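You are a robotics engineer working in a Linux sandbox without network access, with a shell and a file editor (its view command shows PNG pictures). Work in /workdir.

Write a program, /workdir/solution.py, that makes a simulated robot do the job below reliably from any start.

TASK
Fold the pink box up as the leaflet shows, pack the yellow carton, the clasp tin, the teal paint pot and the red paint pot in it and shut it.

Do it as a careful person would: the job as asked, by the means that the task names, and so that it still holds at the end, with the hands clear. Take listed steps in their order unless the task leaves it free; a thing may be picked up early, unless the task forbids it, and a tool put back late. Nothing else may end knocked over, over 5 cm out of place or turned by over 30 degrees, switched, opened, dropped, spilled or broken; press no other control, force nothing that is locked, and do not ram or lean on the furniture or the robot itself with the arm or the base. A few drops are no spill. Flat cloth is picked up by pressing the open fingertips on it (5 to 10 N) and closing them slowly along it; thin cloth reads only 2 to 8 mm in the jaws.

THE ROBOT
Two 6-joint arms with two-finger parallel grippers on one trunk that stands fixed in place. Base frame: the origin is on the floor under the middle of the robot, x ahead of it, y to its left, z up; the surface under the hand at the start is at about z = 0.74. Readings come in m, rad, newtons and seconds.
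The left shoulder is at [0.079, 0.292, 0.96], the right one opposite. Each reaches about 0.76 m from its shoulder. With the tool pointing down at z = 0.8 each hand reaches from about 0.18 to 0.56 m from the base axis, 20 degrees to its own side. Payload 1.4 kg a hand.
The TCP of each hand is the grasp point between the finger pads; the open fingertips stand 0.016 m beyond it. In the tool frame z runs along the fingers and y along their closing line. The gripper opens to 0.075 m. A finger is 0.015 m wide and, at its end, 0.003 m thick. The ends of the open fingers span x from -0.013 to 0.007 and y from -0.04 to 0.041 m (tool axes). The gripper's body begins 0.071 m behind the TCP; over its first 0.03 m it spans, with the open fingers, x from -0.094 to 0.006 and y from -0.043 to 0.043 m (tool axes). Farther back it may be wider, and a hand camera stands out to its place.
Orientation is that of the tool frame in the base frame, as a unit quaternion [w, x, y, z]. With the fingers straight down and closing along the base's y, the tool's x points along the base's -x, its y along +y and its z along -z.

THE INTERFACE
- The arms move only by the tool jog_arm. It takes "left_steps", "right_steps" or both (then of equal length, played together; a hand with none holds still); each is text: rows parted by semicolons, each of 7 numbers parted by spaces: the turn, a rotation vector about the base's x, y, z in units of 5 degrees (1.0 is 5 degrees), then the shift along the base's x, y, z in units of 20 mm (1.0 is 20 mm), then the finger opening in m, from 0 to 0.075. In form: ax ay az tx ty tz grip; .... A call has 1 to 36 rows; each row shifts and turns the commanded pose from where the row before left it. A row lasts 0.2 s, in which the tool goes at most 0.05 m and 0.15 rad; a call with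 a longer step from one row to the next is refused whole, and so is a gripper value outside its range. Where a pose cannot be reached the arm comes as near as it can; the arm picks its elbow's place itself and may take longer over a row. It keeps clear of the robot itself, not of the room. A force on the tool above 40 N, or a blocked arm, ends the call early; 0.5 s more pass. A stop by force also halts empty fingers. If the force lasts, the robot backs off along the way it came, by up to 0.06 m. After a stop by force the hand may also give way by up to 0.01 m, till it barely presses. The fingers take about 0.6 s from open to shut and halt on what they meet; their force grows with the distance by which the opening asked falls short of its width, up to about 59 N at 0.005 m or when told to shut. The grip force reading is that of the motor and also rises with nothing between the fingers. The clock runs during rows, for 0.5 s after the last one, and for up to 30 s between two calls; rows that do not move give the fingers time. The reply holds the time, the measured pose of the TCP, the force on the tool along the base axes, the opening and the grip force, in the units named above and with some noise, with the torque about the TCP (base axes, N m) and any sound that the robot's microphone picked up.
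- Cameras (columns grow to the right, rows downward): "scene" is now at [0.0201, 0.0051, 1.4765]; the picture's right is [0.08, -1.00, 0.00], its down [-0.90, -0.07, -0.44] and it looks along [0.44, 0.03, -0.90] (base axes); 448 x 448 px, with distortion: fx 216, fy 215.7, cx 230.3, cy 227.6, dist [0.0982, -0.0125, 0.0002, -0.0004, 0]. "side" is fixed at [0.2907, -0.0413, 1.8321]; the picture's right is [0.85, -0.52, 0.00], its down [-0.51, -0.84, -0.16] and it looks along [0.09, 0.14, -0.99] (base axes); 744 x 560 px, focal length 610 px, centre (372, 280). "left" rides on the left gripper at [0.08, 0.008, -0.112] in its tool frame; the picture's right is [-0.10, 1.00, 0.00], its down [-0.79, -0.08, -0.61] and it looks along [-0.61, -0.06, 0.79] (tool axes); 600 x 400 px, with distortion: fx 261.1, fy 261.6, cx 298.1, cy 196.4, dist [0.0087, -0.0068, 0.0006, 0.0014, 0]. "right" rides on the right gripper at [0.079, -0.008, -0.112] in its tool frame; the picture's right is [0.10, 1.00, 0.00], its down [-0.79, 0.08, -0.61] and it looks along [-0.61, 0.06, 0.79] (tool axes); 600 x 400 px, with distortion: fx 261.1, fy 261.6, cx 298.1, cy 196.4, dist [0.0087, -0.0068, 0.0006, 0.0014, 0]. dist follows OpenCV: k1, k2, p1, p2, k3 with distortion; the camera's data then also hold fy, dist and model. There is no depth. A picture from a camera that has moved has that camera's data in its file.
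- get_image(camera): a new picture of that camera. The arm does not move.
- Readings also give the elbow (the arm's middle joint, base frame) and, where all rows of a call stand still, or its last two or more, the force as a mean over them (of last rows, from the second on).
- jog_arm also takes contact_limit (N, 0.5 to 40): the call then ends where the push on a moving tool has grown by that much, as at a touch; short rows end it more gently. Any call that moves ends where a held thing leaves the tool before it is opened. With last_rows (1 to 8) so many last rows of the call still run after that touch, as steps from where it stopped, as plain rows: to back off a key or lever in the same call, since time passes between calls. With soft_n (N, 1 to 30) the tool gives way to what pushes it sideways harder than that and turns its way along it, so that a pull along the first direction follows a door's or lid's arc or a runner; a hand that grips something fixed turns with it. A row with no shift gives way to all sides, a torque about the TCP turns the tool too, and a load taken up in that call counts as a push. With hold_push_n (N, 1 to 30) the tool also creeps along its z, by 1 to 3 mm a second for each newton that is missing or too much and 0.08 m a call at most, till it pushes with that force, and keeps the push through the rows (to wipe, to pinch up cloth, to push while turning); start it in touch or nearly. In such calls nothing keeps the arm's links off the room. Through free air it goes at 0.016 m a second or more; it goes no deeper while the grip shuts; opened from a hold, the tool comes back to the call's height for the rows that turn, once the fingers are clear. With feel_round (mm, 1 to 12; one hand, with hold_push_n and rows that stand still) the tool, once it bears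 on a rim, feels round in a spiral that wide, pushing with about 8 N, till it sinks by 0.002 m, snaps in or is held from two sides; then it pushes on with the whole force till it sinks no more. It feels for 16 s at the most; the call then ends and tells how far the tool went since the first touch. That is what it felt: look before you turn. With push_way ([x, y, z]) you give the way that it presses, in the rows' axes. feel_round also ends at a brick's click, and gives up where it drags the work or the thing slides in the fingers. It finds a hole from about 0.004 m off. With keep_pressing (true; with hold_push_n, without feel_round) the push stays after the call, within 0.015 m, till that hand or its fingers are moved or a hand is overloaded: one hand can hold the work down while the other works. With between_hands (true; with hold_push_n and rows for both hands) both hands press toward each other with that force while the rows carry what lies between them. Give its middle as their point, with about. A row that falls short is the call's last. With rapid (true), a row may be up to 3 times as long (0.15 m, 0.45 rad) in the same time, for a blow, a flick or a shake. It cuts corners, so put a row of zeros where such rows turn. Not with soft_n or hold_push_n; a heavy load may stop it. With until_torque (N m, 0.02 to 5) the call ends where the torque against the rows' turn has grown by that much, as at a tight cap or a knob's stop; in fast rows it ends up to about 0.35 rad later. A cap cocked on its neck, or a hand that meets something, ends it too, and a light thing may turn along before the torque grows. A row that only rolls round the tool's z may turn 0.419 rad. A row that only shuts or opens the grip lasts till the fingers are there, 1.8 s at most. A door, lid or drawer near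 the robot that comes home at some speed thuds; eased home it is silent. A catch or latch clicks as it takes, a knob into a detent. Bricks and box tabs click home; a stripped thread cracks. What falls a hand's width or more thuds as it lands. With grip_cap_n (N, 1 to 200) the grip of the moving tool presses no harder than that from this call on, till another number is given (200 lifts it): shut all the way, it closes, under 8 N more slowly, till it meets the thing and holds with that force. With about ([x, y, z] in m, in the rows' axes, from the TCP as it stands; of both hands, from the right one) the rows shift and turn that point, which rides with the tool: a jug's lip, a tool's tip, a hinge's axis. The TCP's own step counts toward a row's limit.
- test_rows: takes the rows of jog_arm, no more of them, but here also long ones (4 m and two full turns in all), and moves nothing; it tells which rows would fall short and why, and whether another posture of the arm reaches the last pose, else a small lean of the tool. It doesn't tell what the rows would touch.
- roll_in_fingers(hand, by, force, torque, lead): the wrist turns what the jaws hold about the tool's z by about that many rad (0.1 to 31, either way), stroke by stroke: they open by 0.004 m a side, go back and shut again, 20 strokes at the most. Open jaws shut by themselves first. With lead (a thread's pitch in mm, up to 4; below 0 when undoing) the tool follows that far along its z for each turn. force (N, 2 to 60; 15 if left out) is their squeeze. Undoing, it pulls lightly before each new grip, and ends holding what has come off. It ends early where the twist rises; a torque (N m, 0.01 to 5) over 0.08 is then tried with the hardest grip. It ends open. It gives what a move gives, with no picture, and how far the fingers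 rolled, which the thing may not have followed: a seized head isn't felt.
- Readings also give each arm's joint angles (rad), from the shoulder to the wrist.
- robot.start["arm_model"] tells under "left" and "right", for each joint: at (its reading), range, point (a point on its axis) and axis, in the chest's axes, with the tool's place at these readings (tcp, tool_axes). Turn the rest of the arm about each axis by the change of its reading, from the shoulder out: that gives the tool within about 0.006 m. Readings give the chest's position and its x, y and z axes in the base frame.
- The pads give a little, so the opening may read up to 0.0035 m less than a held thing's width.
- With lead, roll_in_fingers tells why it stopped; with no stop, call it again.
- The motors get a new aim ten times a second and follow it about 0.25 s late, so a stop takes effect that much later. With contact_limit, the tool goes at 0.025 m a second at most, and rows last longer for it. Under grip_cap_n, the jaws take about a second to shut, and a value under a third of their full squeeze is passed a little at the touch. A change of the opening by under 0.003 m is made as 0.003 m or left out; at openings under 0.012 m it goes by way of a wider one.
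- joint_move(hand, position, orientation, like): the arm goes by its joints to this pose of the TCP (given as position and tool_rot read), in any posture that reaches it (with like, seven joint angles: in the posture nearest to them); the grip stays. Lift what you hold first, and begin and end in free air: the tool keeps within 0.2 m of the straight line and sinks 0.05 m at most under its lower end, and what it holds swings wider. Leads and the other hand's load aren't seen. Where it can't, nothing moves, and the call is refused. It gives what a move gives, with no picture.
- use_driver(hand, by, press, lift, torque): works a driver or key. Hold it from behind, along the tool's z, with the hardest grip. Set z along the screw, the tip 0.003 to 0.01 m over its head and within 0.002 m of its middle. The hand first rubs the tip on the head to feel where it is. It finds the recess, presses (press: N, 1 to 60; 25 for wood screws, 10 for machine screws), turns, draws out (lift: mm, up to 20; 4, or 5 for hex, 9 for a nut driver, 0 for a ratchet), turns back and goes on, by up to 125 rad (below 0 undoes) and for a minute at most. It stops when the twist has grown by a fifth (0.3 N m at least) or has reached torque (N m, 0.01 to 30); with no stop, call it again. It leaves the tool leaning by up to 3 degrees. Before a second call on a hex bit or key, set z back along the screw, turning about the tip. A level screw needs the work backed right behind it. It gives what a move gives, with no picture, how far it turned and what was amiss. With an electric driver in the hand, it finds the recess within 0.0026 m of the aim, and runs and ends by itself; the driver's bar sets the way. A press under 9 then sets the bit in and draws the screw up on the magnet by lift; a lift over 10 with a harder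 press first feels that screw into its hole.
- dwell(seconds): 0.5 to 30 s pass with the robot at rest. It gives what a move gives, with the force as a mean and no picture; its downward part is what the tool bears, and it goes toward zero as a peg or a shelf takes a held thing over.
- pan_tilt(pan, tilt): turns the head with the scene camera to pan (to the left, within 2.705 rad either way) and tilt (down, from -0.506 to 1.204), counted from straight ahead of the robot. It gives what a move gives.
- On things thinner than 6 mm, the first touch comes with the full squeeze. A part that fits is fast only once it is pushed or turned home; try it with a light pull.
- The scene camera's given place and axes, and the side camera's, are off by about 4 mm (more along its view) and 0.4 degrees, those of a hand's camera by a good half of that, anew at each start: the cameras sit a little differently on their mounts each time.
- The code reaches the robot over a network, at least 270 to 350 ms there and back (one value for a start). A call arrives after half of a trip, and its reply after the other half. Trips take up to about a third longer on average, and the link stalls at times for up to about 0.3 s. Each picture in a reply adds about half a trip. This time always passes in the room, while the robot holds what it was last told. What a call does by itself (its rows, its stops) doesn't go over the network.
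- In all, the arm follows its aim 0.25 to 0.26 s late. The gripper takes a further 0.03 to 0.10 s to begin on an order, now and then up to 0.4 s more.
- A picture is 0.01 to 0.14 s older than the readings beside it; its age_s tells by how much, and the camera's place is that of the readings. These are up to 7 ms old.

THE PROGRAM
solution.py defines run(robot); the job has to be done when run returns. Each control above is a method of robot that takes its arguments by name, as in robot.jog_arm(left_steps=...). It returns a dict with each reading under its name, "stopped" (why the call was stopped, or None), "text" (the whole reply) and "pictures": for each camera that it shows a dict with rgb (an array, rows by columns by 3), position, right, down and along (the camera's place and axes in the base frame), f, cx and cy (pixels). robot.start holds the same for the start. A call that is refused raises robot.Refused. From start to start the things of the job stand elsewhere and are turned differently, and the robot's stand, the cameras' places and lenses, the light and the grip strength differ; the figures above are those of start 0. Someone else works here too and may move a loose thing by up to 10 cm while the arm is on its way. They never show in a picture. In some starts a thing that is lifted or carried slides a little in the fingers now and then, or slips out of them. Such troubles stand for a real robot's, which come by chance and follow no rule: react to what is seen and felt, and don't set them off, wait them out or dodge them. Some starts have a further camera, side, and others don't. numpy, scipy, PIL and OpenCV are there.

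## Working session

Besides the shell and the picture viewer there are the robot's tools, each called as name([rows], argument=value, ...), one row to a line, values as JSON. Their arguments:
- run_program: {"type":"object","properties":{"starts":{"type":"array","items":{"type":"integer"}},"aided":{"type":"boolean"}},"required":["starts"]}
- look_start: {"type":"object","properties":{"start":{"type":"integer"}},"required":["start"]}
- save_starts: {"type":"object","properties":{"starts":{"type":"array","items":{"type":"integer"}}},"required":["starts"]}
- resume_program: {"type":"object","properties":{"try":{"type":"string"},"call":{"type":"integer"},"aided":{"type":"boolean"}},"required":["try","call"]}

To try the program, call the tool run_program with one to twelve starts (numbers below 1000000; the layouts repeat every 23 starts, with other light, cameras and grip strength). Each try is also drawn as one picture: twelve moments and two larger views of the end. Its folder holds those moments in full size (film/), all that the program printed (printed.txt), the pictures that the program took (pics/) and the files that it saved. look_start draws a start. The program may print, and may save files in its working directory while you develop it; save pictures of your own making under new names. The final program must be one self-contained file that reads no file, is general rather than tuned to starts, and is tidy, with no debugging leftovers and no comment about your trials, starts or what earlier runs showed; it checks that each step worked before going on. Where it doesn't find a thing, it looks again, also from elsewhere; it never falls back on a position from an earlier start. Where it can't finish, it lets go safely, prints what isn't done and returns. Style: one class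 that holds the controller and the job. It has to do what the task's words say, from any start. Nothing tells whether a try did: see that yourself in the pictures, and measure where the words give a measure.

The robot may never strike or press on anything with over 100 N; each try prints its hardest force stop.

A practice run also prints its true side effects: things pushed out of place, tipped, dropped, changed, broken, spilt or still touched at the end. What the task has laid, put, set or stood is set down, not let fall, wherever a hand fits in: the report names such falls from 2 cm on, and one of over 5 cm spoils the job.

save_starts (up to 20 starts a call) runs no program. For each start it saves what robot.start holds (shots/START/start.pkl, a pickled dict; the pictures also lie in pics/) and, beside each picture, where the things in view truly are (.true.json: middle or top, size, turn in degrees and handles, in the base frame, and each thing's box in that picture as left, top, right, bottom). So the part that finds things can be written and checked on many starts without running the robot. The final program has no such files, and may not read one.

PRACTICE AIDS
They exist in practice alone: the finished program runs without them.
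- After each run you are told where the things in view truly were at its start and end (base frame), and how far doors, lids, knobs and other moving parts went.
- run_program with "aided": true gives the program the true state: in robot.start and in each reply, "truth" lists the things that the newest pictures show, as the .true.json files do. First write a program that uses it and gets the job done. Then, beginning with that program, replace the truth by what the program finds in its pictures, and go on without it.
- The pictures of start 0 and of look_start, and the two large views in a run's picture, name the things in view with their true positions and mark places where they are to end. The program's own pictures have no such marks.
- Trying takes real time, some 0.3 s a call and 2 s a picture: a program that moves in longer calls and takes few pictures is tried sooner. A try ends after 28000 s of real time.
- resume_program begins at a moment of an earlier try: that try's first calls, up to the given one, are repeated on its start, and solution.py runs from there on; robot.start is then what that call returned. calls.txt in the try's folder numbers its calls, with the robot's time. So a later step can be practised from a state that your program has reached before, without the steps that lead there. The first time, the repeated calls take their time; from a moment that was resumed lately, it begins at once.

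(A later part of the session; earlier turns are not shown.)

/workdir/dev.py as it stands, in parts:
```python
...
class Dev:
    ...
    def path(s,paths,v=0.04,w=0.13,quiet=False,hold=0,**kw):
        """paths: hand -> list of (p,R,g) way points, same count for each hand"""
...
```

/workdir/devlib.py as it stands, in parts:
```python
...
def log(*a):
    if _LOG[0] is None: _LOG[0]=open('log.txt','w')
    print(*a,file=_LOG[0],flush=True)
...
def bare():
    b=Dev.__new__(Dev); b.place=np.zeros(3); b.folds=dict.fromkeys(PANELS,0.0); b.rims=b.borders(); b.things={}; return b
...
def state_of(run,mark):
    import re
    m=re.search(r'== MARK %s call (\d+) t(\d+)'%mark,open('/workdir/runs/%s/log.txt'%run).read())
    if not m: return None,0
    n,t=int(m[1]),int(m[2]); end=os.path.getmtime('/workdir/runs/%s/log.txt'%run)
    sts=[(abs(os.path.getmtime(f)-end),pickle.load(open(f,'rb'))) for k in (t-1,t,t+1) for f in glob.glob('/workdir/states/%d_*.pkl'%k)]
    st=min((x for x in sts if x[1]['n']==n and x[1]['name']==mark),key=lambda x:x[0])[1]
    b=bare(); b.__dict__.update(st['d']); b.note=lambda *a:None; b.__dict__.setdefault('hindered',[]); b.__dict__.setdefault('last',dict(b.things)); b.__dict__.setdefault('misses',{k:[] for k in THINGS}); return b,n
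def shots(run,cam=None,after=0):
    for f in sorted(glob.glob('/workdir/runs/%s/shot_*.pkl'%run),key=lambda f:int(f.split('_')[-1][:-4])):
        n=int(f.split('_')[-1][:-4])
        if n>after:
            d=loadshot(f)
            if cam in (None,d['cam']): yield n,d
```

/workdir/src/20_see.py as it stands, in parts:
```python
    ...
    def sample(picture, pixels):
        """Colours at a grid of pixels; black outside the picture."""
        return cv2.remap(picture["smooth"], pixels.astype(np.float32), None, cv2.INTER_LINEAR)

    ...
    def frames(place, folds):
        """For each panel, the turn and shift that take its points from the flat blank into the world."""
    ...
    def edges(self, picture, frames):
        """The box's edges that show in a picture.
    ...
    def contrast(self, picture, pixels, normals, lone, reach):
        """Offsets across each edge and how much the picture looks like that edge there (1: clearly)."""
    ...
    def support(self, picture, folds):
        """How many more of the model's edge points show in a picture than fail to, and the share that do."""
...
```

View /workdir/v/m.png

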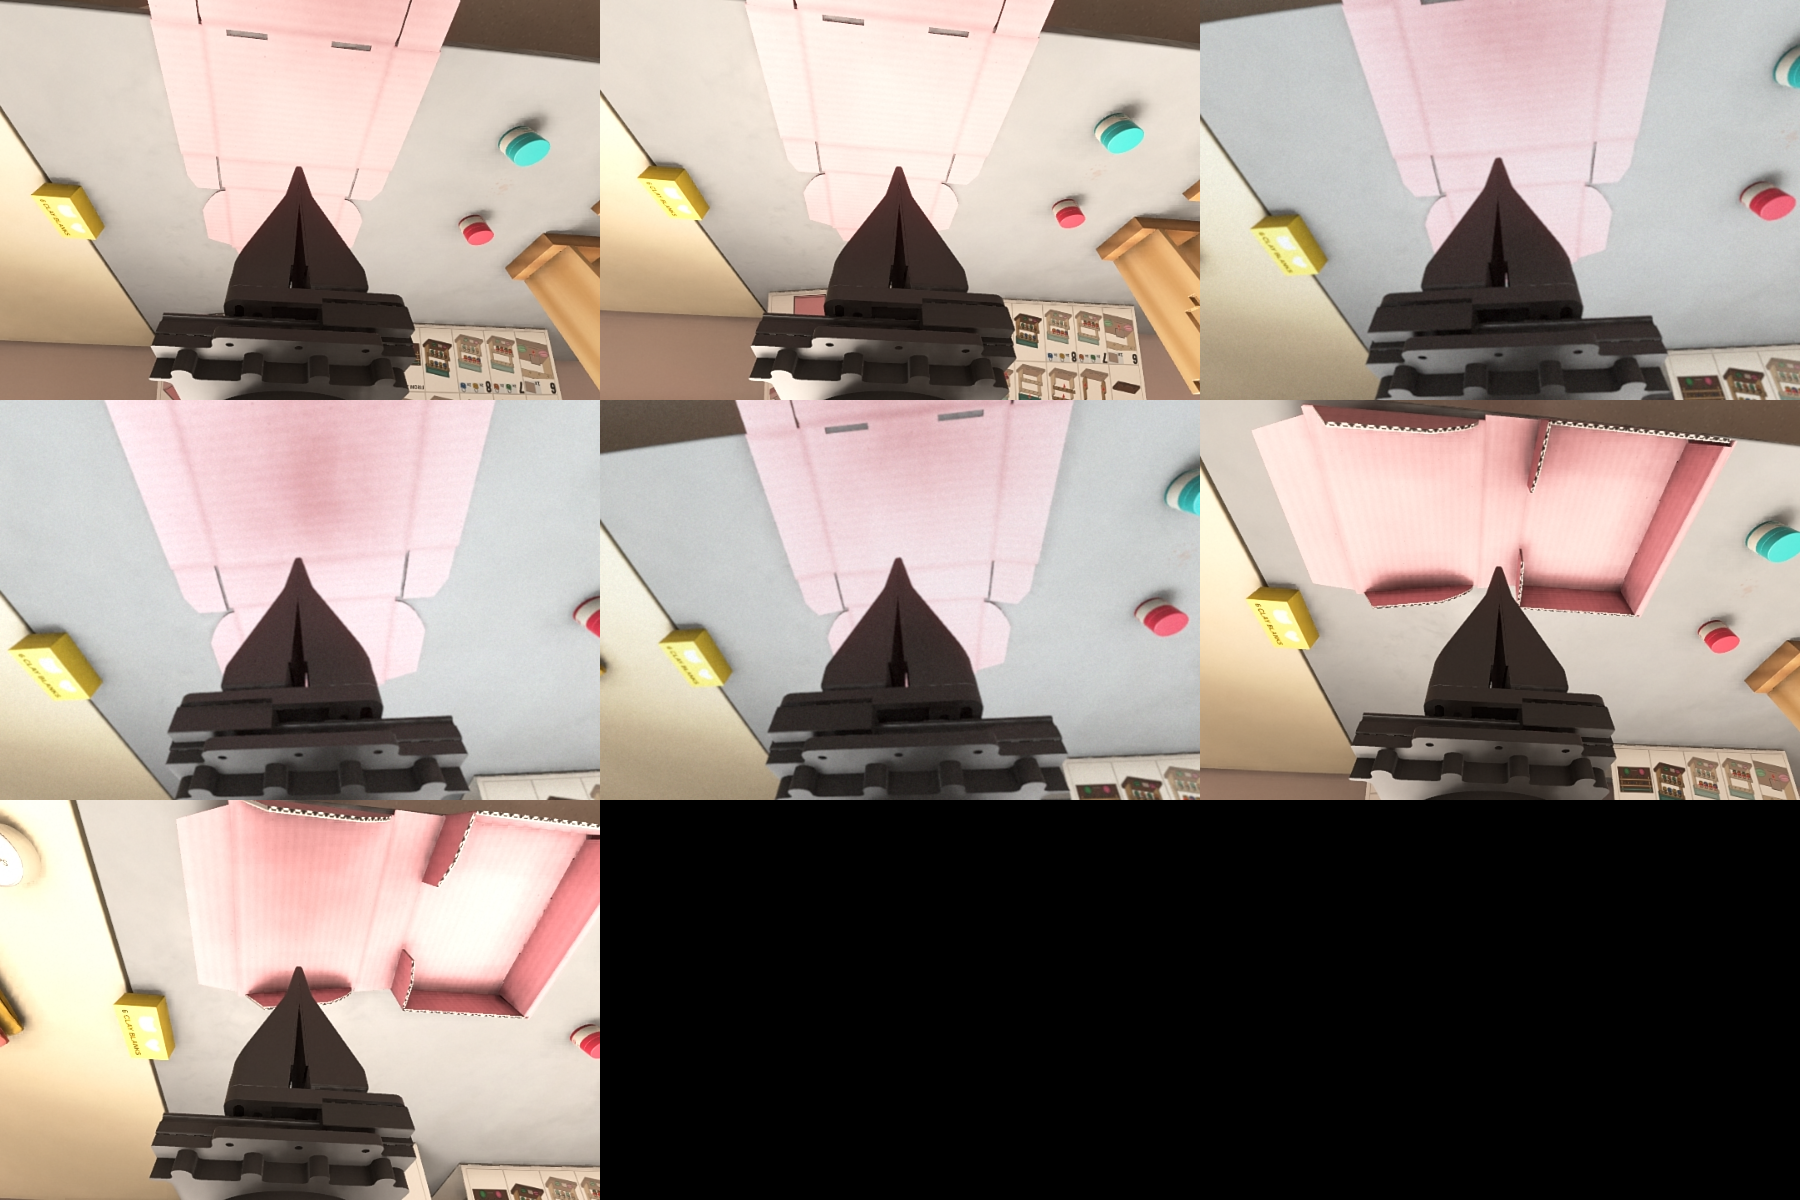

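```bash
cd /workdir && ls -d runs/*/ | wc -l && for r in runs/*/; do n=$(ls $r | grep -c shot_); [ $n -gt 20 ] && echo -n "$(basename $r):$n "; done; echo; df -h /workdir | tail -1; cat src/50_job.py
```

```text
190
047_start23:29 047_start25:29 047_start26:29 047_start27:29 047_start29:29 047_start33:26 047_start35:29 047_start38:29 047_start39:29 047_start41:29 047_start43:29 047_start44:29 048_start23:31 048_start25:42 048_start27:52 048_start41:46 049_start25:23 053_start23:31 053_start27:50 053_start29:27 053_start33:40 053_start35:31 053_start39:50 053_start43:32 053_start44:28 058_start47:78 058_start49:46 058_start50:39 058_start51:54 058_start52:51 058_start53:53 058_start54:45 058_start55:50 058_start56:34 058_start57:48 058_start58:50 058_start59:49 060_start47:59 060_start50:64 060_start51:53 060_start56:49 060_start57:50 060_start60:32 060_start61:46 060_start62:55 060_start63:49 060_start64:30 060_start65:128 065_start66:49 065_start68:47 065_start69:50 065_start70:60 065_start71:50 065_start72:47 065_start73:57 065_start74:32 065_start75:49 065_start76:103 065_start77:49 065_start78:52 068_start74:51 068_start76:51 068_start79:50 068_start80:62 068_start81:51 068_start82:50 068_start83:31 068_start84:49 068_start85:36 068_start86:52 068_start87:49 068_start88:47 070_start74:22 072_start101:31 077_start83:50 077_start84:49 077_start85:54 077_start89:50 077_start90:48 077_start91:47 077_start92:50 077_start93:51 077_start94:50 077_start95:54 077_start96:54 077_start97:50 083_start102:49 083_start103:53 083_start104:125 083_start105:50 083_start106:49 083_start109:53 083_start110:50 083_start111:46 083_start123:46 083_start124:51 083_start98:58 083_start99:51 085_start104:36 086_start103:49 087_start103:47 088_start103:29 089_start103:33 092_start122:79 092_start125:51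 092_start126:49 092_start127:51 092_start128:57 092_start129:50 092_start130:50 092_start131:57 092_start132:53 092_start133:63 092_start134:46 092_start135:50 
/dev/vda        252G   12G   71G  14% /

    # ------------------------------------------------------------------ the job

    def survey(self):
        """Finds the blank and the things, and calibrates the hands on the blank."""
        for pan in 0, -0.3, 0.3:
            if self.find_box(self.overview(pan)) and self.calibrate():
                break
        else:
            raise Stuck("the blank cannot be seen")
        picture = self.overview()
        self.table = self.bare_table(picture)
        if not self.find_things(picture):
            self.seek_things()
        self.last = dict(self.things)
        self.table = self.bridged(self.bare_table(picture), 36)
        self.choose_lane()

    def showing(self, picture):
        """How clearly a picture shows each packed thing at its place in the box."""
        return {name: self.match(picture, name, place, 13, 1.3)[1] for name, place in self.packed.items()}

    def pack_all(self):
        """Packs the things; those that then do not show in the box from either of two places are sought again."""
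        for _ in range(3):
            self.seek_things()
            for name in THINGS:
                if name not in self.packed:
                    self.pack(name)
            missing = list(THINGS)
            for v in 30, -30:
                scores = self.showing(self.look(0, v))
                self.note("showing", scores)
                missing = [name for name in missing if scores[name] < THINGS[name].faint]
                if not missing:
                    return
            for name in missing:
                self.misses[name].append(self.packed.pop(name))
        raise Stuck("the things would not stay in the box")

    def is_shut(self):
        """Looks whether the lid lies level and hides the things."""
        picture = self.look(0, 0, "back wall", "lid", guesses=(SHUT, AJAR))
        self.note("showing", self.showing(picture))
        return self.folds["back wall"] + self.folds["lid"] > 170 and np.mean(list(self.showing(picture).values())) < 0.45

    def close(self):
        """Shuts the lid; it stays down by itself only with its flap inside the front wall."""
        if self.folds["back wall"] > 30 and self.is_shut():
            return
        self.folds.update(AJAR)
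        self.swing_lid("right")
        self.tuck_flap("left")
        if not self.is_shut():
            raise Stuck("the lid did not stay shut")

    def steps(self):
        return {"finding the blank and the things": self.survey, "clearing the way": self.clear_the_way,
                "laying the blank straight": self.lay_blank, "raising the side walls": self.fold_sides,
                "turning the ears in": self.fold_ears, "making the front wall": self.fold_front,
                "folding the wings": self.fold_wings, "folding the flap": self.fold_flap,
                "packing the things": self.pack_all, "shutting the lid": self.close}

    def withdraw(self):
        """Lets go of everything and takes the hands out of the way."""
        for hand in SIDE:
            with suppress(Stuck, self.robot.Refused):
                self.sync(hand)
                self.release(hand, min(75.0, self.opening(hand) + 20))
        for hand in SIDE:
            with suppress(Stuck, self.robot.Refused):
                self.park(hand)

    def attempt(self, step):
        """Does a step, and begins it afresh if it gets stuck; tells whether it was done."""
        for _ in range(3):
            try:
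                step()
                return True
            except (Stuck, self.robot.Refused, ValueError) as trouble:
                print("Trouble:", trouble)
                self.withdraw()
        return False

    def work(self):
        left = list(itertools.dropwhile(lambda step: self.attempt(step[1]), self.steps().items()))
        self.withdraw()
        print("Not done: " + ", ".join(name for name, _ in left) if left else "The box is folded, packed and shut.")

    def note(self, *words):
        pass
```

```bash
cd /workdir && cat src/40_things.py
```

```text
    # ------------------------------------------------------------------ the table

    @staticmethod
    def read_map(cells, points):
        index = np.round((points[..., :2] - MAP_LOW) / CELL).astype(int).clip(0, np.array(cells.shape) - 1)
        return cells[index[..., 0], index[..., 1]]

    @staticmethod
    def distance(mask):
        """For each cell of the map, how far it is from a mask."""
        return CELL * ndimage.distance_transform_edt(~mask)

    @staticmethod
    def cells():
        return np.stack(np.meshgrid(*map(np.arange, MAP_LOW, MAP_HIGH, (CELL, CELL)), indexing="ij"), -1)

    def covered(self, outlines):
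        """The cells of the map that lie under these outlines."""
        return self.paint(self.cells().shape[:2], [(outline[:, :2] - MAP_LOW) / CELL for outline in outlines]) > 0

    def bare_table(self, picture):
        """The cells that are table with nothing on it but the blank and the things found so far."""
        _, colours = self.plan_view(picture, MAP_LOW, MAP_HIGH, CELL)
        logs = cv2.GaussianBlur(np.log(colours + 8), (0, 0), 0.8)
        bare = ((np.hypot(*np.gradient(logs, axis=(0, 1))).max(-1) < 0.025)
                & (logs.mean(-1) > np.median(logs[50:120].mean(-1)) - 0.55))
        bare |= self.distance(self.footprint()) < 18
        for name, place in self.things.items():
            bare |= self.gap(name, place, self.cells()) < 34
        labels = ndimage.label(ndimage.binary_opening(bare, iterations=2))[0]
        return (labels > 0) & (np.bincount(labels.ravel())[labels] > 2500)

    def bridged(self, mask, gap):
        """A mask with its narrow gaps filled."""
        return self.distance(self.distance(mask) > gap / 2) > gap / 2

    def local(self, points):
        """u and v of points in the box's frame."""
        return np.moveaxis((points[..., :2] - self.place[:2]) @ about(EZ, self.place[2])[:2, :2], -1, 0)

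    def inside(self, place):
        return (np.abs(self.local(place)) < (86, 70)).all()

    def ground(self, points):
        """The height of what a thing stands on at these points: the table, or the floor or lid, which it weighs down."""
        u, v = self.local(points)
        return CARD * ((np.abs(u) < 86) & (-70 < v) & (v < 250))

    def footprint(self):
        return self.covered(self.panels(self.place, self.folds))

    # ------------------------------------------------------------------ the things to pack

    def likeness(self, picture, name, places, margin):
        """How clearly the picture shows a thing, by its edges and its colour, at each place (x, y, turn).

        Colours are compared at `margin` to either side of its top rim and of the near part of its foot.
        """
        thing, normals = THINGS[name], polar(np.arange(0, 360, 15)).T
        rim = normals * thing.width / 2
        if thing.length != thing.width:
            half = np.array([thing.length, thing.width]) / 2
            corners, runs, normals = self.sides(half * [(1, 1), (-1, 1), (-1, -1), (1, -1)])
            rim = np.concatenate([corners + part * runs for part in np.linspace(0.1, 0.9, 6)])
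            normals = np.tile(normals, (6, 1))
        cos, sin = polar(places[:, 2:])[..., None]
        rim, normals = (cos * part + sin * part[:, ::-1] * (-1, 1) for part in (rim, normals))
        rim = rim + places[:, None, :2]
        near = ((picture["eye"][:2] - rim) * normals).sum(-1) > 0
        ground = np.broadcast_to(self.ground(places)[:, None], near.shape)

        def colours(out, z):
            points = np.dstack([rim + out * normals, ground + z])
            return np.log(self.sample(picture, self.project(picture, points)) + 8)

        def edge(inside, outside):
            step = np.linalg.norm(inside - outside, axis=-1)
            return step / (step + 0.15) * (np.minimum(inside, outside).max(-1) > 2.2)

        top = colours(-margin, thing.height)
        edges = edge(top, colours(margin, thing.height)).mean(1) + 0.5 * (
            near * edge(colours(-margin, 0), colours(margin, 0))).sum(1) / near.sum(1).clip(1)
        contrast = top - colours(margin + 6, np.where(near, 0, thing.height))
        tint = (contrast @ np.transpose(thing.tints)).min(-1).clip(-1, 1).mean(1)
        return edges / 1.5 * tint.clip(thing.shape if "q" in picture else 0)

    def match(self, picture, name, middle, reach, finest, odds=None):
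        """The place within reach of `middle` where a thing shows best, and how well.

        The search goes from coarse steps to `finest` and leaves out the places of the other things.
        """
        def grid(half, step, swing, yaw_step):
            return np.array(list(itertools.product(*(step * np.arange(-(h // step), h // step + 1) for h in half),
                                                   np.arange(-swing, swing + 1, yaw_step) if oblong else [0])))

        oblong, step = THINGS[name].length != THINGS[name].width, 4.0
        places = flat(middle) + grid(np.broadcast_to(reach, 2), 1.5 * step, 80, 20)
        if odds is not None:
            places = places[self.read_map(odds, places) > 0.4]
        for other, place in self.things.items():
            if other != name:
                places = places[self.gap(other, place, places) > 10]
        while len(places):
            score = np.concatenate([self.likeness(picture, name, part, max(step, finest))
                                    for part in np.array_split(places, len(places) // 20000 + 1)])
            if odds is not None:
                score *= self.read_map(odds, places)
            best = np.argsort(-score)
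            if step < 0.6:
                return places[best[0]], score[best[0]]
            step /= 2
            places = (places[best[:int(10 * step), None]] + grid((2 * step,) * 2, step, 4 * step, 2 * step)).reshape(-1, 3)
        return flat(middle), 0.0

    def odds(self, name):
        """How likely a thing is to be in each cell: on the table or in the box, and not where it was sought in vain."""
        cells, radius = self.cells(), THINGS[name].width / 2
        odds = (ndimage.uniform_filter(self.table.astype(float), 50, mode="nearest") / 0.6).clip(0, 1)
        odds *= np.maximum(self.distance(self.footprint()), self.distance(self.ground(cells) == 0)) > radius - 4
        for miss in self.misses[name]:
            odds[np.linalg.norm(cells - miss[:2], axis=-1) < 25] *= 0.7
        return odds

    def sighting(self, picture, name):
        """Where a picture from the head shows a thing, and how surely. Near its last place a faint showing will do."""
        odds = self.odds(name)
        found = [self.match(picture, name, (470, 0), (290, 520), 4.0, odds)]
        for reach, trust in ((12, 0.3), (40, 0.2), (110, 0.1)) if name in self.last else ():
            place, score = self.match(picture, name, self.last[name], reach, 4.0, odds)
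            found.append((place, score + trust * self.read_map(odds, place) ** 2))
        return max(found, key=lambda found: found[1])

    def find_things(self, picture):
        """Finds the things that are not packed yet in a picture from the head; tells whether all showed."""
        self.things = dict(self.packed)
        while len(self.things) < len(THINGS):
            found = {name: self.sighting(picture, name) for name in THINGS if name not in self.things}
            name = max(found, key=lambda name: found[name][1])
            self.note("head", name, *found[name])
            if found[name][1] < 0.27:
                return False
            self.things[name] = found[name][0]
        return True

    def gripping(self, name, place, pitch, lift=0.0):
        """The aim that takes a thing at a place (x, y, heading of the hand's camera from it), or is `lift` higher."""
        thing, camera = THINGS[name], flat(polar(place[2]))
        axes = about(np.cross(EZ, camera), pitch) @ np.column_stack([camera, np.cross(camera, EZ), -EZ])
        height = self.ground(flat(place)) + max(15.5, thing.height - 11) + lift
        return Aim(flat(place, height) - axes @ PADS, axes, thing.width + 22.0, np.zeros(3))

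    @staticmethod
    def gap(name, place, points):
        """How far points are from the outline of a thing, seen from above."""
        thing = THINGS[name]
        local = np.abs((points[..., :2] - place[:2]) @ about(EZ, place[2])[:2, :2])
        if thing.length == thing.width:
            return np.linalg.norm(local, axis=-1) - thing.width / 2
        beyond = local - (thing.length / 2, thing.width / 2)
        return np.linalg.norm(beyond.clip(0), axis=-1) + beyond.max(-1).clip(None, 0)

    def raised_card(self):
        """Points on the edges of the box that stand above the table."""
        points = self.carried(self.frames(self.place, self.folds), *self.rims[:2])
        return points[points[:, 2] > 6]

    @staticmethod
    def over_card(points, card):
        """How far points stay over or beside raised card."""
        apart = points[:, None] - card
        return np.maximum(np.hypot(apart[..., 0], apart[..., 1]), apart[..., 2]).min(initial=99) - 4

    def clearance(self, hand, aim, card=np.zeros((0, 3)), but=None):
        """How far the gripper stays from the robot (truly and as read), from raised card and from all things but one."""
        corners = GRIPPER + (0, aim.grip / 2, FINGER_END)
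        corners = np.vstack([corners, corners * (1, -1, 1)])
        tcp, axes, _ = self.forward(hand, self.joints(hand, aim))
        points = aim.tcp + corners @ aim.axes.T
        x, y, z = np.vstack([points, tcp + corners @ axes.T]).T
        gaps = [x - TRUNK_FRONT + 3 * (z - TRUNK_TOP).clip(0), np.hypot(x - 60, np.abs(y) - 300) - SHOULDER_RADIUS]
        gaps += [np.maximum(self.gap(name, place, points), points[:, 2] - THINGS[name].height)
                 for name, place in self.things.items() if name != but]
        return min(np.concatenate(gaps).min(), self.over_card(points, card))

    def best_grasp(self, name, place, pitches):
        """The heading and pitch in which a thing at this place is taken most easily, and how easily (1: well).

        The card must not hide it from the hand's camera, and a grasp that was hindered before counts less.
        """
        thing, hand, card = THINGS[name], THINGS[name].hand, self.raised_card()
        home = np.degrees(np.arctan2(300 * SIDE[hand] - place[1], 60 - place[0]))
        top, grasps = flat(place, self.ground(place) + thing.height), []
        for heading in place[2] + np.arange(0, 360, 15 if thing.length == thing.width else 180):
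            for pitch in pitches:
                low, high = (self.gripping(name, flat(place, heading), pitch, lift) for lift in (0, 55))
                sight = np.linspace(top, high.tcp + high.axes @ self.mount[hand][0], 30)
                room = min(self.clearance(hand, low, card, name), self.over_card(sight, card))
                ease = min(1, self.slack(hand, low) / 0.15, self.slack(hand, high) / 0.15, room / 15)
                ease -= 0.5 * sum(np.linalg.norm(at[:2] - place[:2]) < 15 and abs(wrap(heading - at[2])) < 20
                                  and abs(pitch - tried) < 10 for at, tried in self.hindered)
                grasps.append((ease - abs(pitch - 22) / 200 - abs(wrap(heading - home)) / 900, wrap(heading), pitch, ease))
        return max(grasps)[1:]

    def seek_things(self):
        """Looks for the things from the head, and again with the head turned if one does not show."""
        if not any(self.find_things(self.overview(pan)) for pan in (0, -0.4, 0.4)):
            raise Stuck("not all of the things can be seen")

    def spy(self, name, hover):
        """Looks for a thing from an aim near its place; gives how far off that it is, or None if it does not show."""
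        hand, expected = THINGS[name].hand, self.things[name]
        self.travel({hand: hover}, over=60 if np.linalg.norm(hover.tcp - self.aim[hand].tcp) < 40 else 125)
        self.settle(hand, within=1.5)
        picture = self.shoot(hand)
        place, score = max(self.match(picture, name, expected, 18, 1.3),
                           self.match(picture, name, expected, 80, 1.3, self.table * self.odds(name)),
                           key=lambda found: found[1])
        moved = np.linalg.norm(place[:2] - expected[:2])
        self.note("seen", name, place, score, moved)
        if score < (0.35 if moved < 12 else 0.53):
            self.misses[name].append(expected)
            return None
        self.things[name] = self.last[name] = place
        return moved

    def grip(self, name, place, pitch):
        """Comes down on a thing and shuts the fingers on it; lets go again if they do not hold it."""
        hand, aim = THINGS[name].hand, self.gripping(name, place, pitch)
        if not self.go(hand, aim._replace(tcp=aim.tcp + 36 * EZ), aim, speed=80):
            self.hindered.append((place, pitch))
        elif self.go(hand, aim._replace(grip=0), grip_cap_n=18) and self.holds(name):
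            self.things[name] = place
            return True
        elif self.opening(hand) < 10:
            self.misses[name].append(place)
        self.release(hand, aim.grip)
        return False

    def take(self, name, pitches):
        """Closes in on a thing till two looks agree, and grips it. Gives the pitch, or None if that failed."""
        thing, hand = THINGS[name], THINGS[name].hand
        self.park(OTHER[hand])
        for look in range(5):
            heading, pitch, ease = self.best_grasp(name, self.things[name], pitches)
            grasp = flat(self.things[name], heading)
            try:
                moved = self.spy(name, self.viewpoint(hand, grasp, 240) if ease < 0
                                 else self.gripping(name, grasp, pitch, 45 if look else 60))
            except Stuck:
                self.hindered.append((grasp, pitch))
                raise
            if moved is None:
                break
            place = self.things[name]
            place[2] = heading + (wrap(place[2] - heading, 180) if thing.length != thing.width else 0)
            if look and moved < 3:
                if ease < 0:
                    self.draw_clear(name)
                elif self.grip(name, place, pitch):
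                    return pitch
                break
        self.seek_things()
        return None

    def room(self, name, taken):
        """For each cell, how far a thing could reach out there on bare table, off the taken cells and the other things."""
        gaps = [self.gap(other, place, self.cells()) - 30 for other, place in self.things.items() if other != name]
        return np.min([self.distance(taken) - 22, self.distance(~self.table) - 12, *gaps], 0)

    def draw_clear(self, name):
        """Draws a thing that cannot be gripped where it stands by its top, into the open and into better reach."""
        thing, hand, place = THINGS[name], THINGS[name].hand, self.things[name]
        top = flat(place, self.ground(place) + thing.height)
        goals = top + [flat(50 * polar(angle)) for angle in range(0, 360, 15)]
        short = (thing.length / 2 - self.read_map(self.room(name, self.footprint()), goals)).clip(0)
        goal = goals[np.argmin(np.linalg.norm(goals[:, :2] - (400, 250 * SIDE[hand]), axis=1) + 3 * short)]
        across_arm = unit(np.cross(EZ, top - (60, 300 * SIDE[hand], 0)))
        axes = self.stance(hand, across_arm, pitch=min(33, self.pitch_for(top)))
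        self.press({hand: (top, axes)}, 7)
        self.go(hand, self.tip_at(goal, axes, force=3.5 * unit(goal - top) - 7 * EZ), speed=40)
        self.let_go(hand)
        self.last[name] = flat(goal, place[2])

    def holds(self, name):
        return abs(self.opening(THINGS[name].hand) + 1 - THINGS[name].width) < 4

    def bring(self, name, pitch, goal, beside=np.zeros(3)):
        """Carries the gripped thing low over what is in the way and down to its goal; tells whether it got there."""
        hand, card = THINGS[name].hand, self.raised_card()
        tcp, axes = self.true_pose(hand)
        start = flat(tcp + axes @ PADS, np.degrees(np.arctan2(axes[1, 0], axes[0, 0])))
        base = np.array([60, 300 * SIDE[hand]])
        homes = [np.degrees(np.arctan2(*(base - place[:2])[::-1])) for place in (start, goal)]
        swing = wrap(homes[1] - homes[0]) + wrap(goal[2] - homes[1]) - wrap(start[2] - homes[0])
        parts = np.linspace(0, 1, 3 + int(np.linalg.norm(goal[:2] - start[:2]) / 25 + abs(swing) / 20))
        places = start + parts[:, None] * (*(goal + beside - start)[:2], swing)
        heights = [card[self.gap(name, place, card) < 35, 2].max(initial=32) + 11 for place in places]
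        aims = [self.gripping(name, place, pitch, height - self.ground(place))._replace(grip=0)
                for place, height in zip(places, heights)]
        if not (self.go(hand, *aims, speed=140, laden=True) and self.holds(name)):
            return False
        self.settle(hand, within=1.2)
        down = self.gripping(name, goal, pitch)._replace(grip=0)
        aims = [down._replace(tcp=down.tcp + shift) for shift in (beside + 14 * EZ, 7 * EZ, 0)]
        if not (self.go(hand, *aims, speed=60, laden=True) and self.holds(name) and self.error(hand) < 8):
            return False
        self.settle(hand, within=1.5)
        return True

    def put(self, name, pitch, goal, beside=np.zeros(3)):
        """Sets the gripped thing down at its goal, or else where it came from; tells whether it got to its goal.

        A thing that has slipped out of the fingers is sought under the hand first.
        """
        thing = THINGS[name]
        done = self.bring(name, pitch, goal, beside)
        if not done and self.holds(name):
            self.bring(name, pitch, self.things[name])
        self.things[name] = self.last[name] = goal if done else flat(self.tip(thing.hand), goal[2])
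        self.release(thing.hand, thing.width + 9)
        if not done:
            self.seek_things()
        return done

    def stations(self):
        return [np.add(station.place, (0, self.lane, 0)) for station in STATIONS.values()]

    def swept(self):
        """The cells that the box and the hands beside it pass over during the whole job."""
        strokes = [self.place]
        while len(strokes) < 8:
            strokes.append(self.next_stroke(strokes[-1]))
        outlines = []
        for start, end in zip(strokes, strokes[1:]):
            for part in np.linspace(0, 1, 7):
                outlines += self.panels(self.on_stroke(start, end, part), {})
        places = self.stations()
        for start, end, station in zip([places[0], *places], places, STATIONS.values()):
            outlines += [panel for place in np.linspace(start, end, 13) for panel in self.panels(place, station.folds)]
            left, right, near, far = station.room
            outlines.append(flat(end) + np.array([(left, near, 0), (right, near, 0), (right, far, 0), (left, far, 0)])
                            @ about(EZ, end[2]).T)
        return self.covered(outlines)

    def choose_lane(self):
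        """Puts the work in the middle of the free stretch of the table, as far as both hands reach there."""
        free = self.table[55:105].all(0)
        labels = ndimage.label(free)[0]
        widest = np.flatnonzero(labels == np.bincount(labels[free]).argmax())
        self.lane = float(np.clip(MAP_LOW[1] + CELL * widest.mean() + 30, -35, 40))

    def spare_place(self, name, pitch, swept):
        """The nearest place off the box's way, on bare table, from which a thing is easy to take again."""
        thing, cells, room = THINGS[name], self.cells(), self.room(name, swept)
        reach = np.linalg.norm(cells - (60, 300 * SIDE[thing.hand]), axis=-1)
        cost = (np.linalg.norm(cells - self.things[name][:2], axis=-1) + 3 * (reach - 480).clip(0)
                + 3 * (290 - reach).clip(0) + 1e3 * (SIDE[thing.hand] * (cells[..., 1] - self.lane) < 0)
                + 8 * (thing.length / 2 + 10 - room).clip(0))
        cost[room < thing.width / 2] = np.inf
        for index in np.argsort(cost[::3, ::3], axis=None)[:300]:
            place = flat(cells[::3, ::3].reshape(-1, 2)[index], 0)
            heading, _, ease = self.best_grasp(name, place, (pitch,))
            if ease > 0.5 and self.best_grasp(name, place, PACKING_PITCHES)[2] > 0.7:
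                return flat(place, heading)
        raise Stuck(f"there is no room to put the {name} aside")

    def put_aside(self, name, swept):
        pitch = self.take(name, ALL_PITCHES)
        if pitch is not None:
            self.put(name, pitch, self.spare_place(name, pitch, swept))

    def clear_the_way(self):
        """Puts those things aside that the box or the hands would meet."""
        swept = self.swept()
        for _ in range(12):
            in_way = [name for name, place in self.things.items() if self.gap(name, place, self.cells()[swept]).min() < 12]
            if not in_way:
                return
            self.put_aside(min(in_way, key=lambda name: (THINGS[name].hand, -THINGS[name].length)), swept)
        raise Stuck("the table could not be cleared for the box")

    def slot(self, name):
        """The place and heading that a thing is to have in the box."""
        u, v, heading = THINGS[name].slot
        return flat(self.spot(u, v), self.place[2] + heading)

    def pack(self, name):
        """Sets a thing in its place in the box. One that has fallen into the box out of the hand's reach stays there."""
        for _ in range(8):
            self.look(0, 0)
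            if self.best_grasp(name, self.things[name], PACKING_PITCHES)[2] >= 0.4:
                pitch = self.take(name, PACKING_PITCHES)
                if pitch is not None and self.put(name, pitch, self.slot(name), self.way(THINGS[name].beside, 0)):
                    self.packed[name] = self.slot(name)
                    return
            elif self.inside(self.things[name]):
                self.packed[name] = self.things[name]
                return
            else:
                self.put_aside(name, self.footprint())
        raise Stuck(f"the {name} could not be put into the box")
```

```bash
cd /workdir && cat > v2.py <<'E'
from devlib import *
import re
b=bare()
runs=[os.path.basename(r) for p in ('047','058','060','065','068','077','083','092') for r in sorted(glob.glob('runs/%s_*'%p))]
seen=set()
for run in runs:
    st=run.split('start')[1]
    if st in seen: continue
    seen.add(st)
    L=open('runs/%s/log.txt'%run).read()
    m=re.search(r'MARK survey call (\d+)',L)
    if not m: continue
    end=int(m[1]); out={'left':[],'right':[]}
    for n,d in shots(run):
        if n>end: break
        if d['cam']=='scene': continue
        p=d['pic']; b.place=d['place']; b.folds=d['folds']
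        seen_,_,_,_,agree=b.fit(p,camera=(15,0.06),reaches=(36,30,20,12,8,5,3,3))
        _,_,px,nm,lone=b.edges(seen_,b.frames(b.place,b.folds))
        if len(px)<20: continue
        _,s,iv=b.contrast(seen_,px,nm,lone,2)
        ins=b.sample(seen_,(px-3*nm)[:,None])[:,0]
        k=iv&lone
        if k.sum()<20: continue
        out[d['cam']].append((np.median(s.max(1)[k]),b.support(seen_,b.folds)[1],(ins[k,0]>250).mean()))
    print(run,*['%s str %.2f share %.2f clip %.2f |'%(h[0],*np.mean(v,0)) for h,v in out.items() if v],flush=True)
E
timeout 560 python v2.py > /tmp/v2.txt; sort -k4 -n /tmp/v2.txt | awk '{m=($4<$12)?$4:$12; print m, $0}' | sort -n | cut -d' ' -f2- | head -40; wc -l /tmp/v2.txt
```

```text
0 /tmp/v2.txtTraceback (most recent call last):
  File "/workdir/v2.py", line 10, in <module>
    L=open('runs/%s/log.txt'%run).read()
      ~~~~^^^^^^^^^^^^^^^^^^^^^^^
FileNotFoundError: [Errno 2] No such file or directory: 'runs/047_start23/log.txt'
```

```bash
cd /workdir && sed -i "s/('047','058','060','065','068','077','083','092')/('092','083','077','068','065','060','058')/" v2.py && timeout 560 python v2.py > /tmp/v2.txt; awk '{m=($4<$12)?$4:$12; print m, $0}' /tmp/v2.txt | sort -n | cut -d' ' -f2- | awk 'NR<=16 || NR%8==0'; wc -l /tmp/v2.txt
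```

```text
065_start72 l str 0.48 share 0.36 clip 0.62 | r str 0.97 share 0.62 clip 0.29 |
092_start122 l str 0.81 share 0.56 clip 0.07 | r str 0.48 share 0.36 clip 0.62 |
077_start92 l str 0.53 share 0.44 clip 0.65 | r str 1.22 share 0.75 clip 0.25 |
068_start80 l str 0.98 share 0.65 clip 0.55 | r str 0.65 share 0.52 clip 0.74 |
077_start95 l str 0.74 share 0.53 clip 0.72 | r str 1.03 share 0.65 clip 0.88 |
083_start103 l str 0.91 share 0.60 clip 0.77 | r str 1.11 share 0.73 clip 0.00 |
065_start66 l str 0.93 share 0.60 clip 0.71 | r str 1.11 share 0.73 clip 0.00 |
065_start75 l str 1.57 share 0.83 clip 0.62 | r str 1.00 share 0.64 clip 0.69 |
083_start111 l str 1.42 share 0.84 clip 0.32 | r str 1.02 share 0.65 clip 0.78 |
068_start79 l str 1.10 share 0.69 clip 0.51 | r str 1.50 share 0.87 clip 0.26 |
077_start90 l str 1.14 share 0.72 clip 0.82 | r str 1.25 share 0.79 clip 0.46 |
058_start49 l str 1.17 share 0.72 clip 0.55 | r str 1.45 share 0.85 clip 0.03 |
083_start99 l str 1.17 share 0.74 clip 0.67 | r str 1.21 share 0.75 clip 0.58 |
068_start88 l str 1.45 share 0.85 clip 0.13 | r str 1.18 share 0.73 clip 0.74 |
092_start126 l str 1.21 share 0.74 clip 0.59 | r str 1.30 share 0.81 clip 0.11 |
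060_start67 l str 1.23 share 0.77 clip 0.12 | r str 1.38 share 0.84 clip 0.00 |
092_start135 l str 1.37 share 0.77 clip 0.62 | r str 1.52 share 0.87 clip 0.10 |
060_start60 l str 1.46 share 0.84 clip 0.44 | r str 1.50 share 0.85 clip 0.06 |
077_start91 l str 1.52 share 0.83 clip 0.60 | r str 1.58 share 0.88 clip 0.26 |
068_start74 l str 1.60 share 0.88 clip 0.00 | r str 1.59 share 0.86 clip 0.23 |
083_start98 l str 1.71 share 0.91 clip 0.00 | r str 1.62 share 0.87 clip 0.35 |
058_start55 l str 1.93 share 0.96 clip 0.07 | r str 1.95 share 0.93 clip 0.34 |
077_start96 l str 2.31 share 0.96 clip 0.20 | r str 2.07 share 0.93 clip 0.18 |
74 /tmp/v2.txt
```

```bash
cd /workdir && sed -n 1,75p src/10_arm.py && cat > v3.py <<'E'
from devlib import *
b=bare()
for run,cam in (('092_start122','right'),('092_start122','left'),('065_start72','left'),('077_start92','left'),('068_start80','right'),('077_start96','right')):
    I=[];O=[]
    for n,d in shots(run,cam):
        if n>50: break
        p=d['pic']; b.place=d['place']; b.folds=d['folds']
        s=b.fit(p,camera=(15,0.06),reaches=(36,30,20,12,8,5,3,3))[0]
        _,_,px,nm,lone=b.edges(s,b.frames(b.place,b.folds))
        _,st,iv=b.contrast(s,px,nm,lone,2)
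        k=iv&lone
        i=b.sample(s,(px-3*nm)[:,None])[k,0]; o=b.sample(s,(px+3*nm)[:,None])[k,0]
        print(run,cam,n,'in',np.median(i,0).round(),'out',np.median(o,0).round(),'str %.2f'%np.median(st.max(1)[k]),k.sum())
E
python v3.py
```

```text
class BoxPacker:
    """Drives both arms, reads the cameras and does the job."""

    def __init__(self, robot):
        self.robot = robot
        self.reading = robot.start
        self.skew = {hand: np.zeros(15) for hand in SIDE}
        self.mount, self.sent, self.aim, self.lead, self.heading = {}, {}, {}, {}, {}
        for hand in SIDE:
            self.sync(hand)
            tcp, axes = self.sent[hand]
            eye, view = self.read_place(robot.start["pictures"][hand])
            self.mount[hand] = axes.T @ (eye - tcp), axes.T @ view
        self.place = np.zeros(3)
        self.folds = dict.fromkeys(PANELS, 0.0)
        self.rims = self.borders()
        self.things, self.packed, self.last = {}, {}, {}
        self.misses, self.hindered = {name: [] for name in THINGS}, []
        self.table, self.lane, self.clicks = None, 0.0, 0
        self.glare = dict.fromkeys(SIDE, 0.0)

    # ------------------------------------------------------------------ kinematics

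    @staticmethod
    def forward(hand, q):
        """TCP, tool axes and Jacobian of an ideal arm at these joint angles."""
        side = SIDE[hand]
        radial = flat(polar(np.degrees(-side * q[0])))
        level = np.array([-radial[1], radial[0], 0])
        base = np.array([60.0, 300 * side, 220])
        shoulder = base + 20 * radial
        slopes = q[1], q[1] + q[2] - ELBOW_KINK, q[1] + q[2] + q[3]
        upper, lower, last = (radial * np.sin(a) + EZ * np.cos(a) for a in slopes)
        elbow = shoulder + UPPER_ARM * upper
        cuff = elbow + FOREARM * lower
        wrist = cuff + WRIST * last
        pivot = np.cross(last, level)
        z = last * np.sin(q[4]) - side * level * np.cos(q[4])
        x = -turn(-side * z * q[5]) @ pivot
        axes = np.column_stack([x, np.cross(z, x), z])
        tcp = wrist + axes @ WRIST_TO_TCP
        joints = np.array([-side * EZ, level, level, level, side * pivot, -side * z])
        arms = tcp - np.array([base, shoulder, elbow, cuff, wrist, wrist])
        return tcp, axes, np.hstack([np.cross(joints, arms), joints]).T

    @staticmethod
    def inverse(hand, tcp, axes):
        """Joint angles of an ideal arm for this pose; the elbow is nearly straight where it is too far."""
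        side = SIDE[hand]
        wrist = tcp - axes @ WRIST_TO_TCP - (60, 300 * side, 220)
        radial = unit(flat(wrist))
        level = np.array([-radial[1], radial[0], 0])
        z = axes[:, 2]
        pitch = np.arctan2(z @ radial, -z[2])
        out, up = wrist @ radial - 20 - WRIST * np.sin(pitch), wrist[2] + WRIST * np.cos(pitch)
        bend = np.arccos(np.clip((out ** 2 + up ** 2 - UPPER_ARM ** 2 - FOREARM ** 2)
                                 / (2 * UPPER_ARM * FOREARM), -1, 0.985))
        lift = np.arctan2(out, up) - np.arctan2(FOREARM * np.sin(bend), UPPER_ARM + FOREARM * np.cos(bend))
        pivot = radial * np.cos(pitch) + EZ * np.sin(pitch)
        roll = np.arctan2(np.cross(pivot, axes[:, 0]) @ z, -pivot @ axes[:, 0])
        return np.array([-side * np.arctan2(radial[1], radial[0]), lift, bend + ELBOW_KINK,
                         np.pi - pitch - lift - bend - ELBOW_KINK,
                         np.pi / 2 + side * np.arcsin(z @ level), side * roll])

    def angles(self, hand):
        """The joint angles as they are read."""
        tcp = 1e3 * np.array(self.reading[hand + "_position"]) - ORIGIN
        axes = Rotation.from_quat(np.roll(self.reading[hand + "_tool_rot"], -1)).as_matrix()
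        return self.inverse(hand, tcp, axes)

    def true_pose(self, hand, q=None, skew=None):
        """Where the tool truly is at these readings (the present ones by default)."""
        skew = self.skew[hand] if skew is None else skew
092_start122 right 27 in [251. 226. 217.] out [216. 203. 191.] str 0.31 216
092_start122 right 30 in [255. 225. 217.] out [218. 204. 193.] str 0.64 147
092_start122 right 32 in [253. 222. 214.] out [204. 190. 180.] str 0.73 210
092_start122 right 34 in [254. 225. 216.] out [223. 210. 198.] str 0.25 192
092_start122 right 36 in [234. 211. 203.] out [206. 193. 182.] str 0.77 148
092_start122 right 38 in [248. 218. 209.] out [205. 191. 180.] str 0.53 295
092_start122 right 40 in [254. 226. 219.] out [227. 212. 200.] str 0.10 273
092_start122 right 43 in [254. 216. 209.] out [179. 154. 133.] str 0.50 294
092_start122 left 10 in [250. 234. 239.] out [196. 195. 194.] str 0.72 187
092_start122 left 12 in [241. 223. 228.] out [200. 199. 199.] str 0.84 222
092_start122 left 14 in [235. 216. 222.] out [152. 135. 135.] str 0.69 104
092_start122 left 16 in [241. 221. 225.] out [198. 196. 196.] str 0.80 198
092_start122 left 18 in [244. 221. 226.] out [196. 195. 194.] str 0.88 149
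092_start122 left 20 in [242. 222. 226.] out [188. 183. 182.] str 0.75 180
092_start122 left 22 in [239. 215. 220.] out [188. 184. 183.] str 0.84 292
092_start122 left 24 in [241. 211. 216.] out [182. 179. 179.] str 0.98 260
065_start72 left 8 in [254. 233. 231.] out [213. 208. 201.] str 0.67 96
065_start72 left 13 in [239. 225. 221.] out [226. 221. 215.] str 0.11 106
065_start72 left 18 in [255. 249. 248.] out [223. 217. 208.] str 0.26 184
065_start72 left 20 in [234. 220. 214.] out [173. 166. 158.] str 0.11 153
065_start72 left 22 in [254. 225. 224.] out [205. 201. 193.] str 0.80 153
065_start72 left 25 in [225. 221. 213.] out [222. 220. 211.] str 0.06 126
065_start72 left 30 in [254. 226. 225.] out [210. 205. 197.] str 0.85 157
065_start72 left 32 in [254. 226. 224.] out [200. 195. 186.] str 0.98 153
077_start92 left 7 in [250. 232. 234.] out [201. 193. 197.] str 0.31 160
077_start92 left 10 in [254. 235. 238.] out [215. 207. 208.] str 0.50 188
077_start92 left 12 in [253. 232. 241.] out [212. 209. 211.] str 0.25 175
077_start92 left 17 in [254. 233. 238.] out [205. 199. 199.] str 0.95 192
077_start92 left 19 in [241. 179. 184.] out [142. 137. 139.] str 0.93 136
077_start92 left 21 in [254. 243. 247.] out [217. 210. 209.] str 0.51 193
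077_start92 left 24 in [254. 227. 232.] out [205. 200. 199.] str 0.67 232
077_start92 left 26 in [231. 197. 187.] out [209. 192. 187.] str 0.09 211
068_start80 right 25 in [227. 227. 228.] out [217. 218. 213.] str 0.19 210
068_start80 right 27 in [254. 236. 241.] out [212. 210. 209.] str 0.78 205
068_start80 right 29 in [254. 237. 240.] out [221. 220. 220.] str 0.51 114
068_start80 right 31 in [254. 234. 240.] out [210. 208. 208.] str 0.79 175
068_start80 right 33 in [254. 223. 228.] out [187. 185. 184.] str 0.54 171
068_start80 right 35 in [254. 244. 248.] out [225. 224. 224.] str 0.40 172
068_start80 right 37 in [254. 221. 226.] out [193. 191. 190.] str 1.00 293
068_start80 right 40 in [254. 228. 233.] out [192. 191. 191.] str 1.00 303
077_start96 right 24 in [211. 153. 151.] out [135. 130. 123.] str 1.96 250
077_start96 right 26 in [253. 200. 199.] out [173. 164. 158.] str 1.99 291
077_start96 right 28 in [240. 188. 187.] out [167. 161. 154.] str 1.84 185
077_start96 right 30 in [243. 180. 177.] out [164. 155. 148.] str 2.27 148
077_start96 right 32 in [238. 183. 182.] out [169. 160. 152.] str 1.96 167
077_start96 right 34 in [220. 163. 161.] out [153. 143. 138.] str 2.35 114
077_start96 right 36 in [248. 194. 192.] out [171. 158. 151.] str 1.88 170
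077_start96 right 38 in [226. 169. 168.] out [153. 146. 139.] str 2.32 191
```

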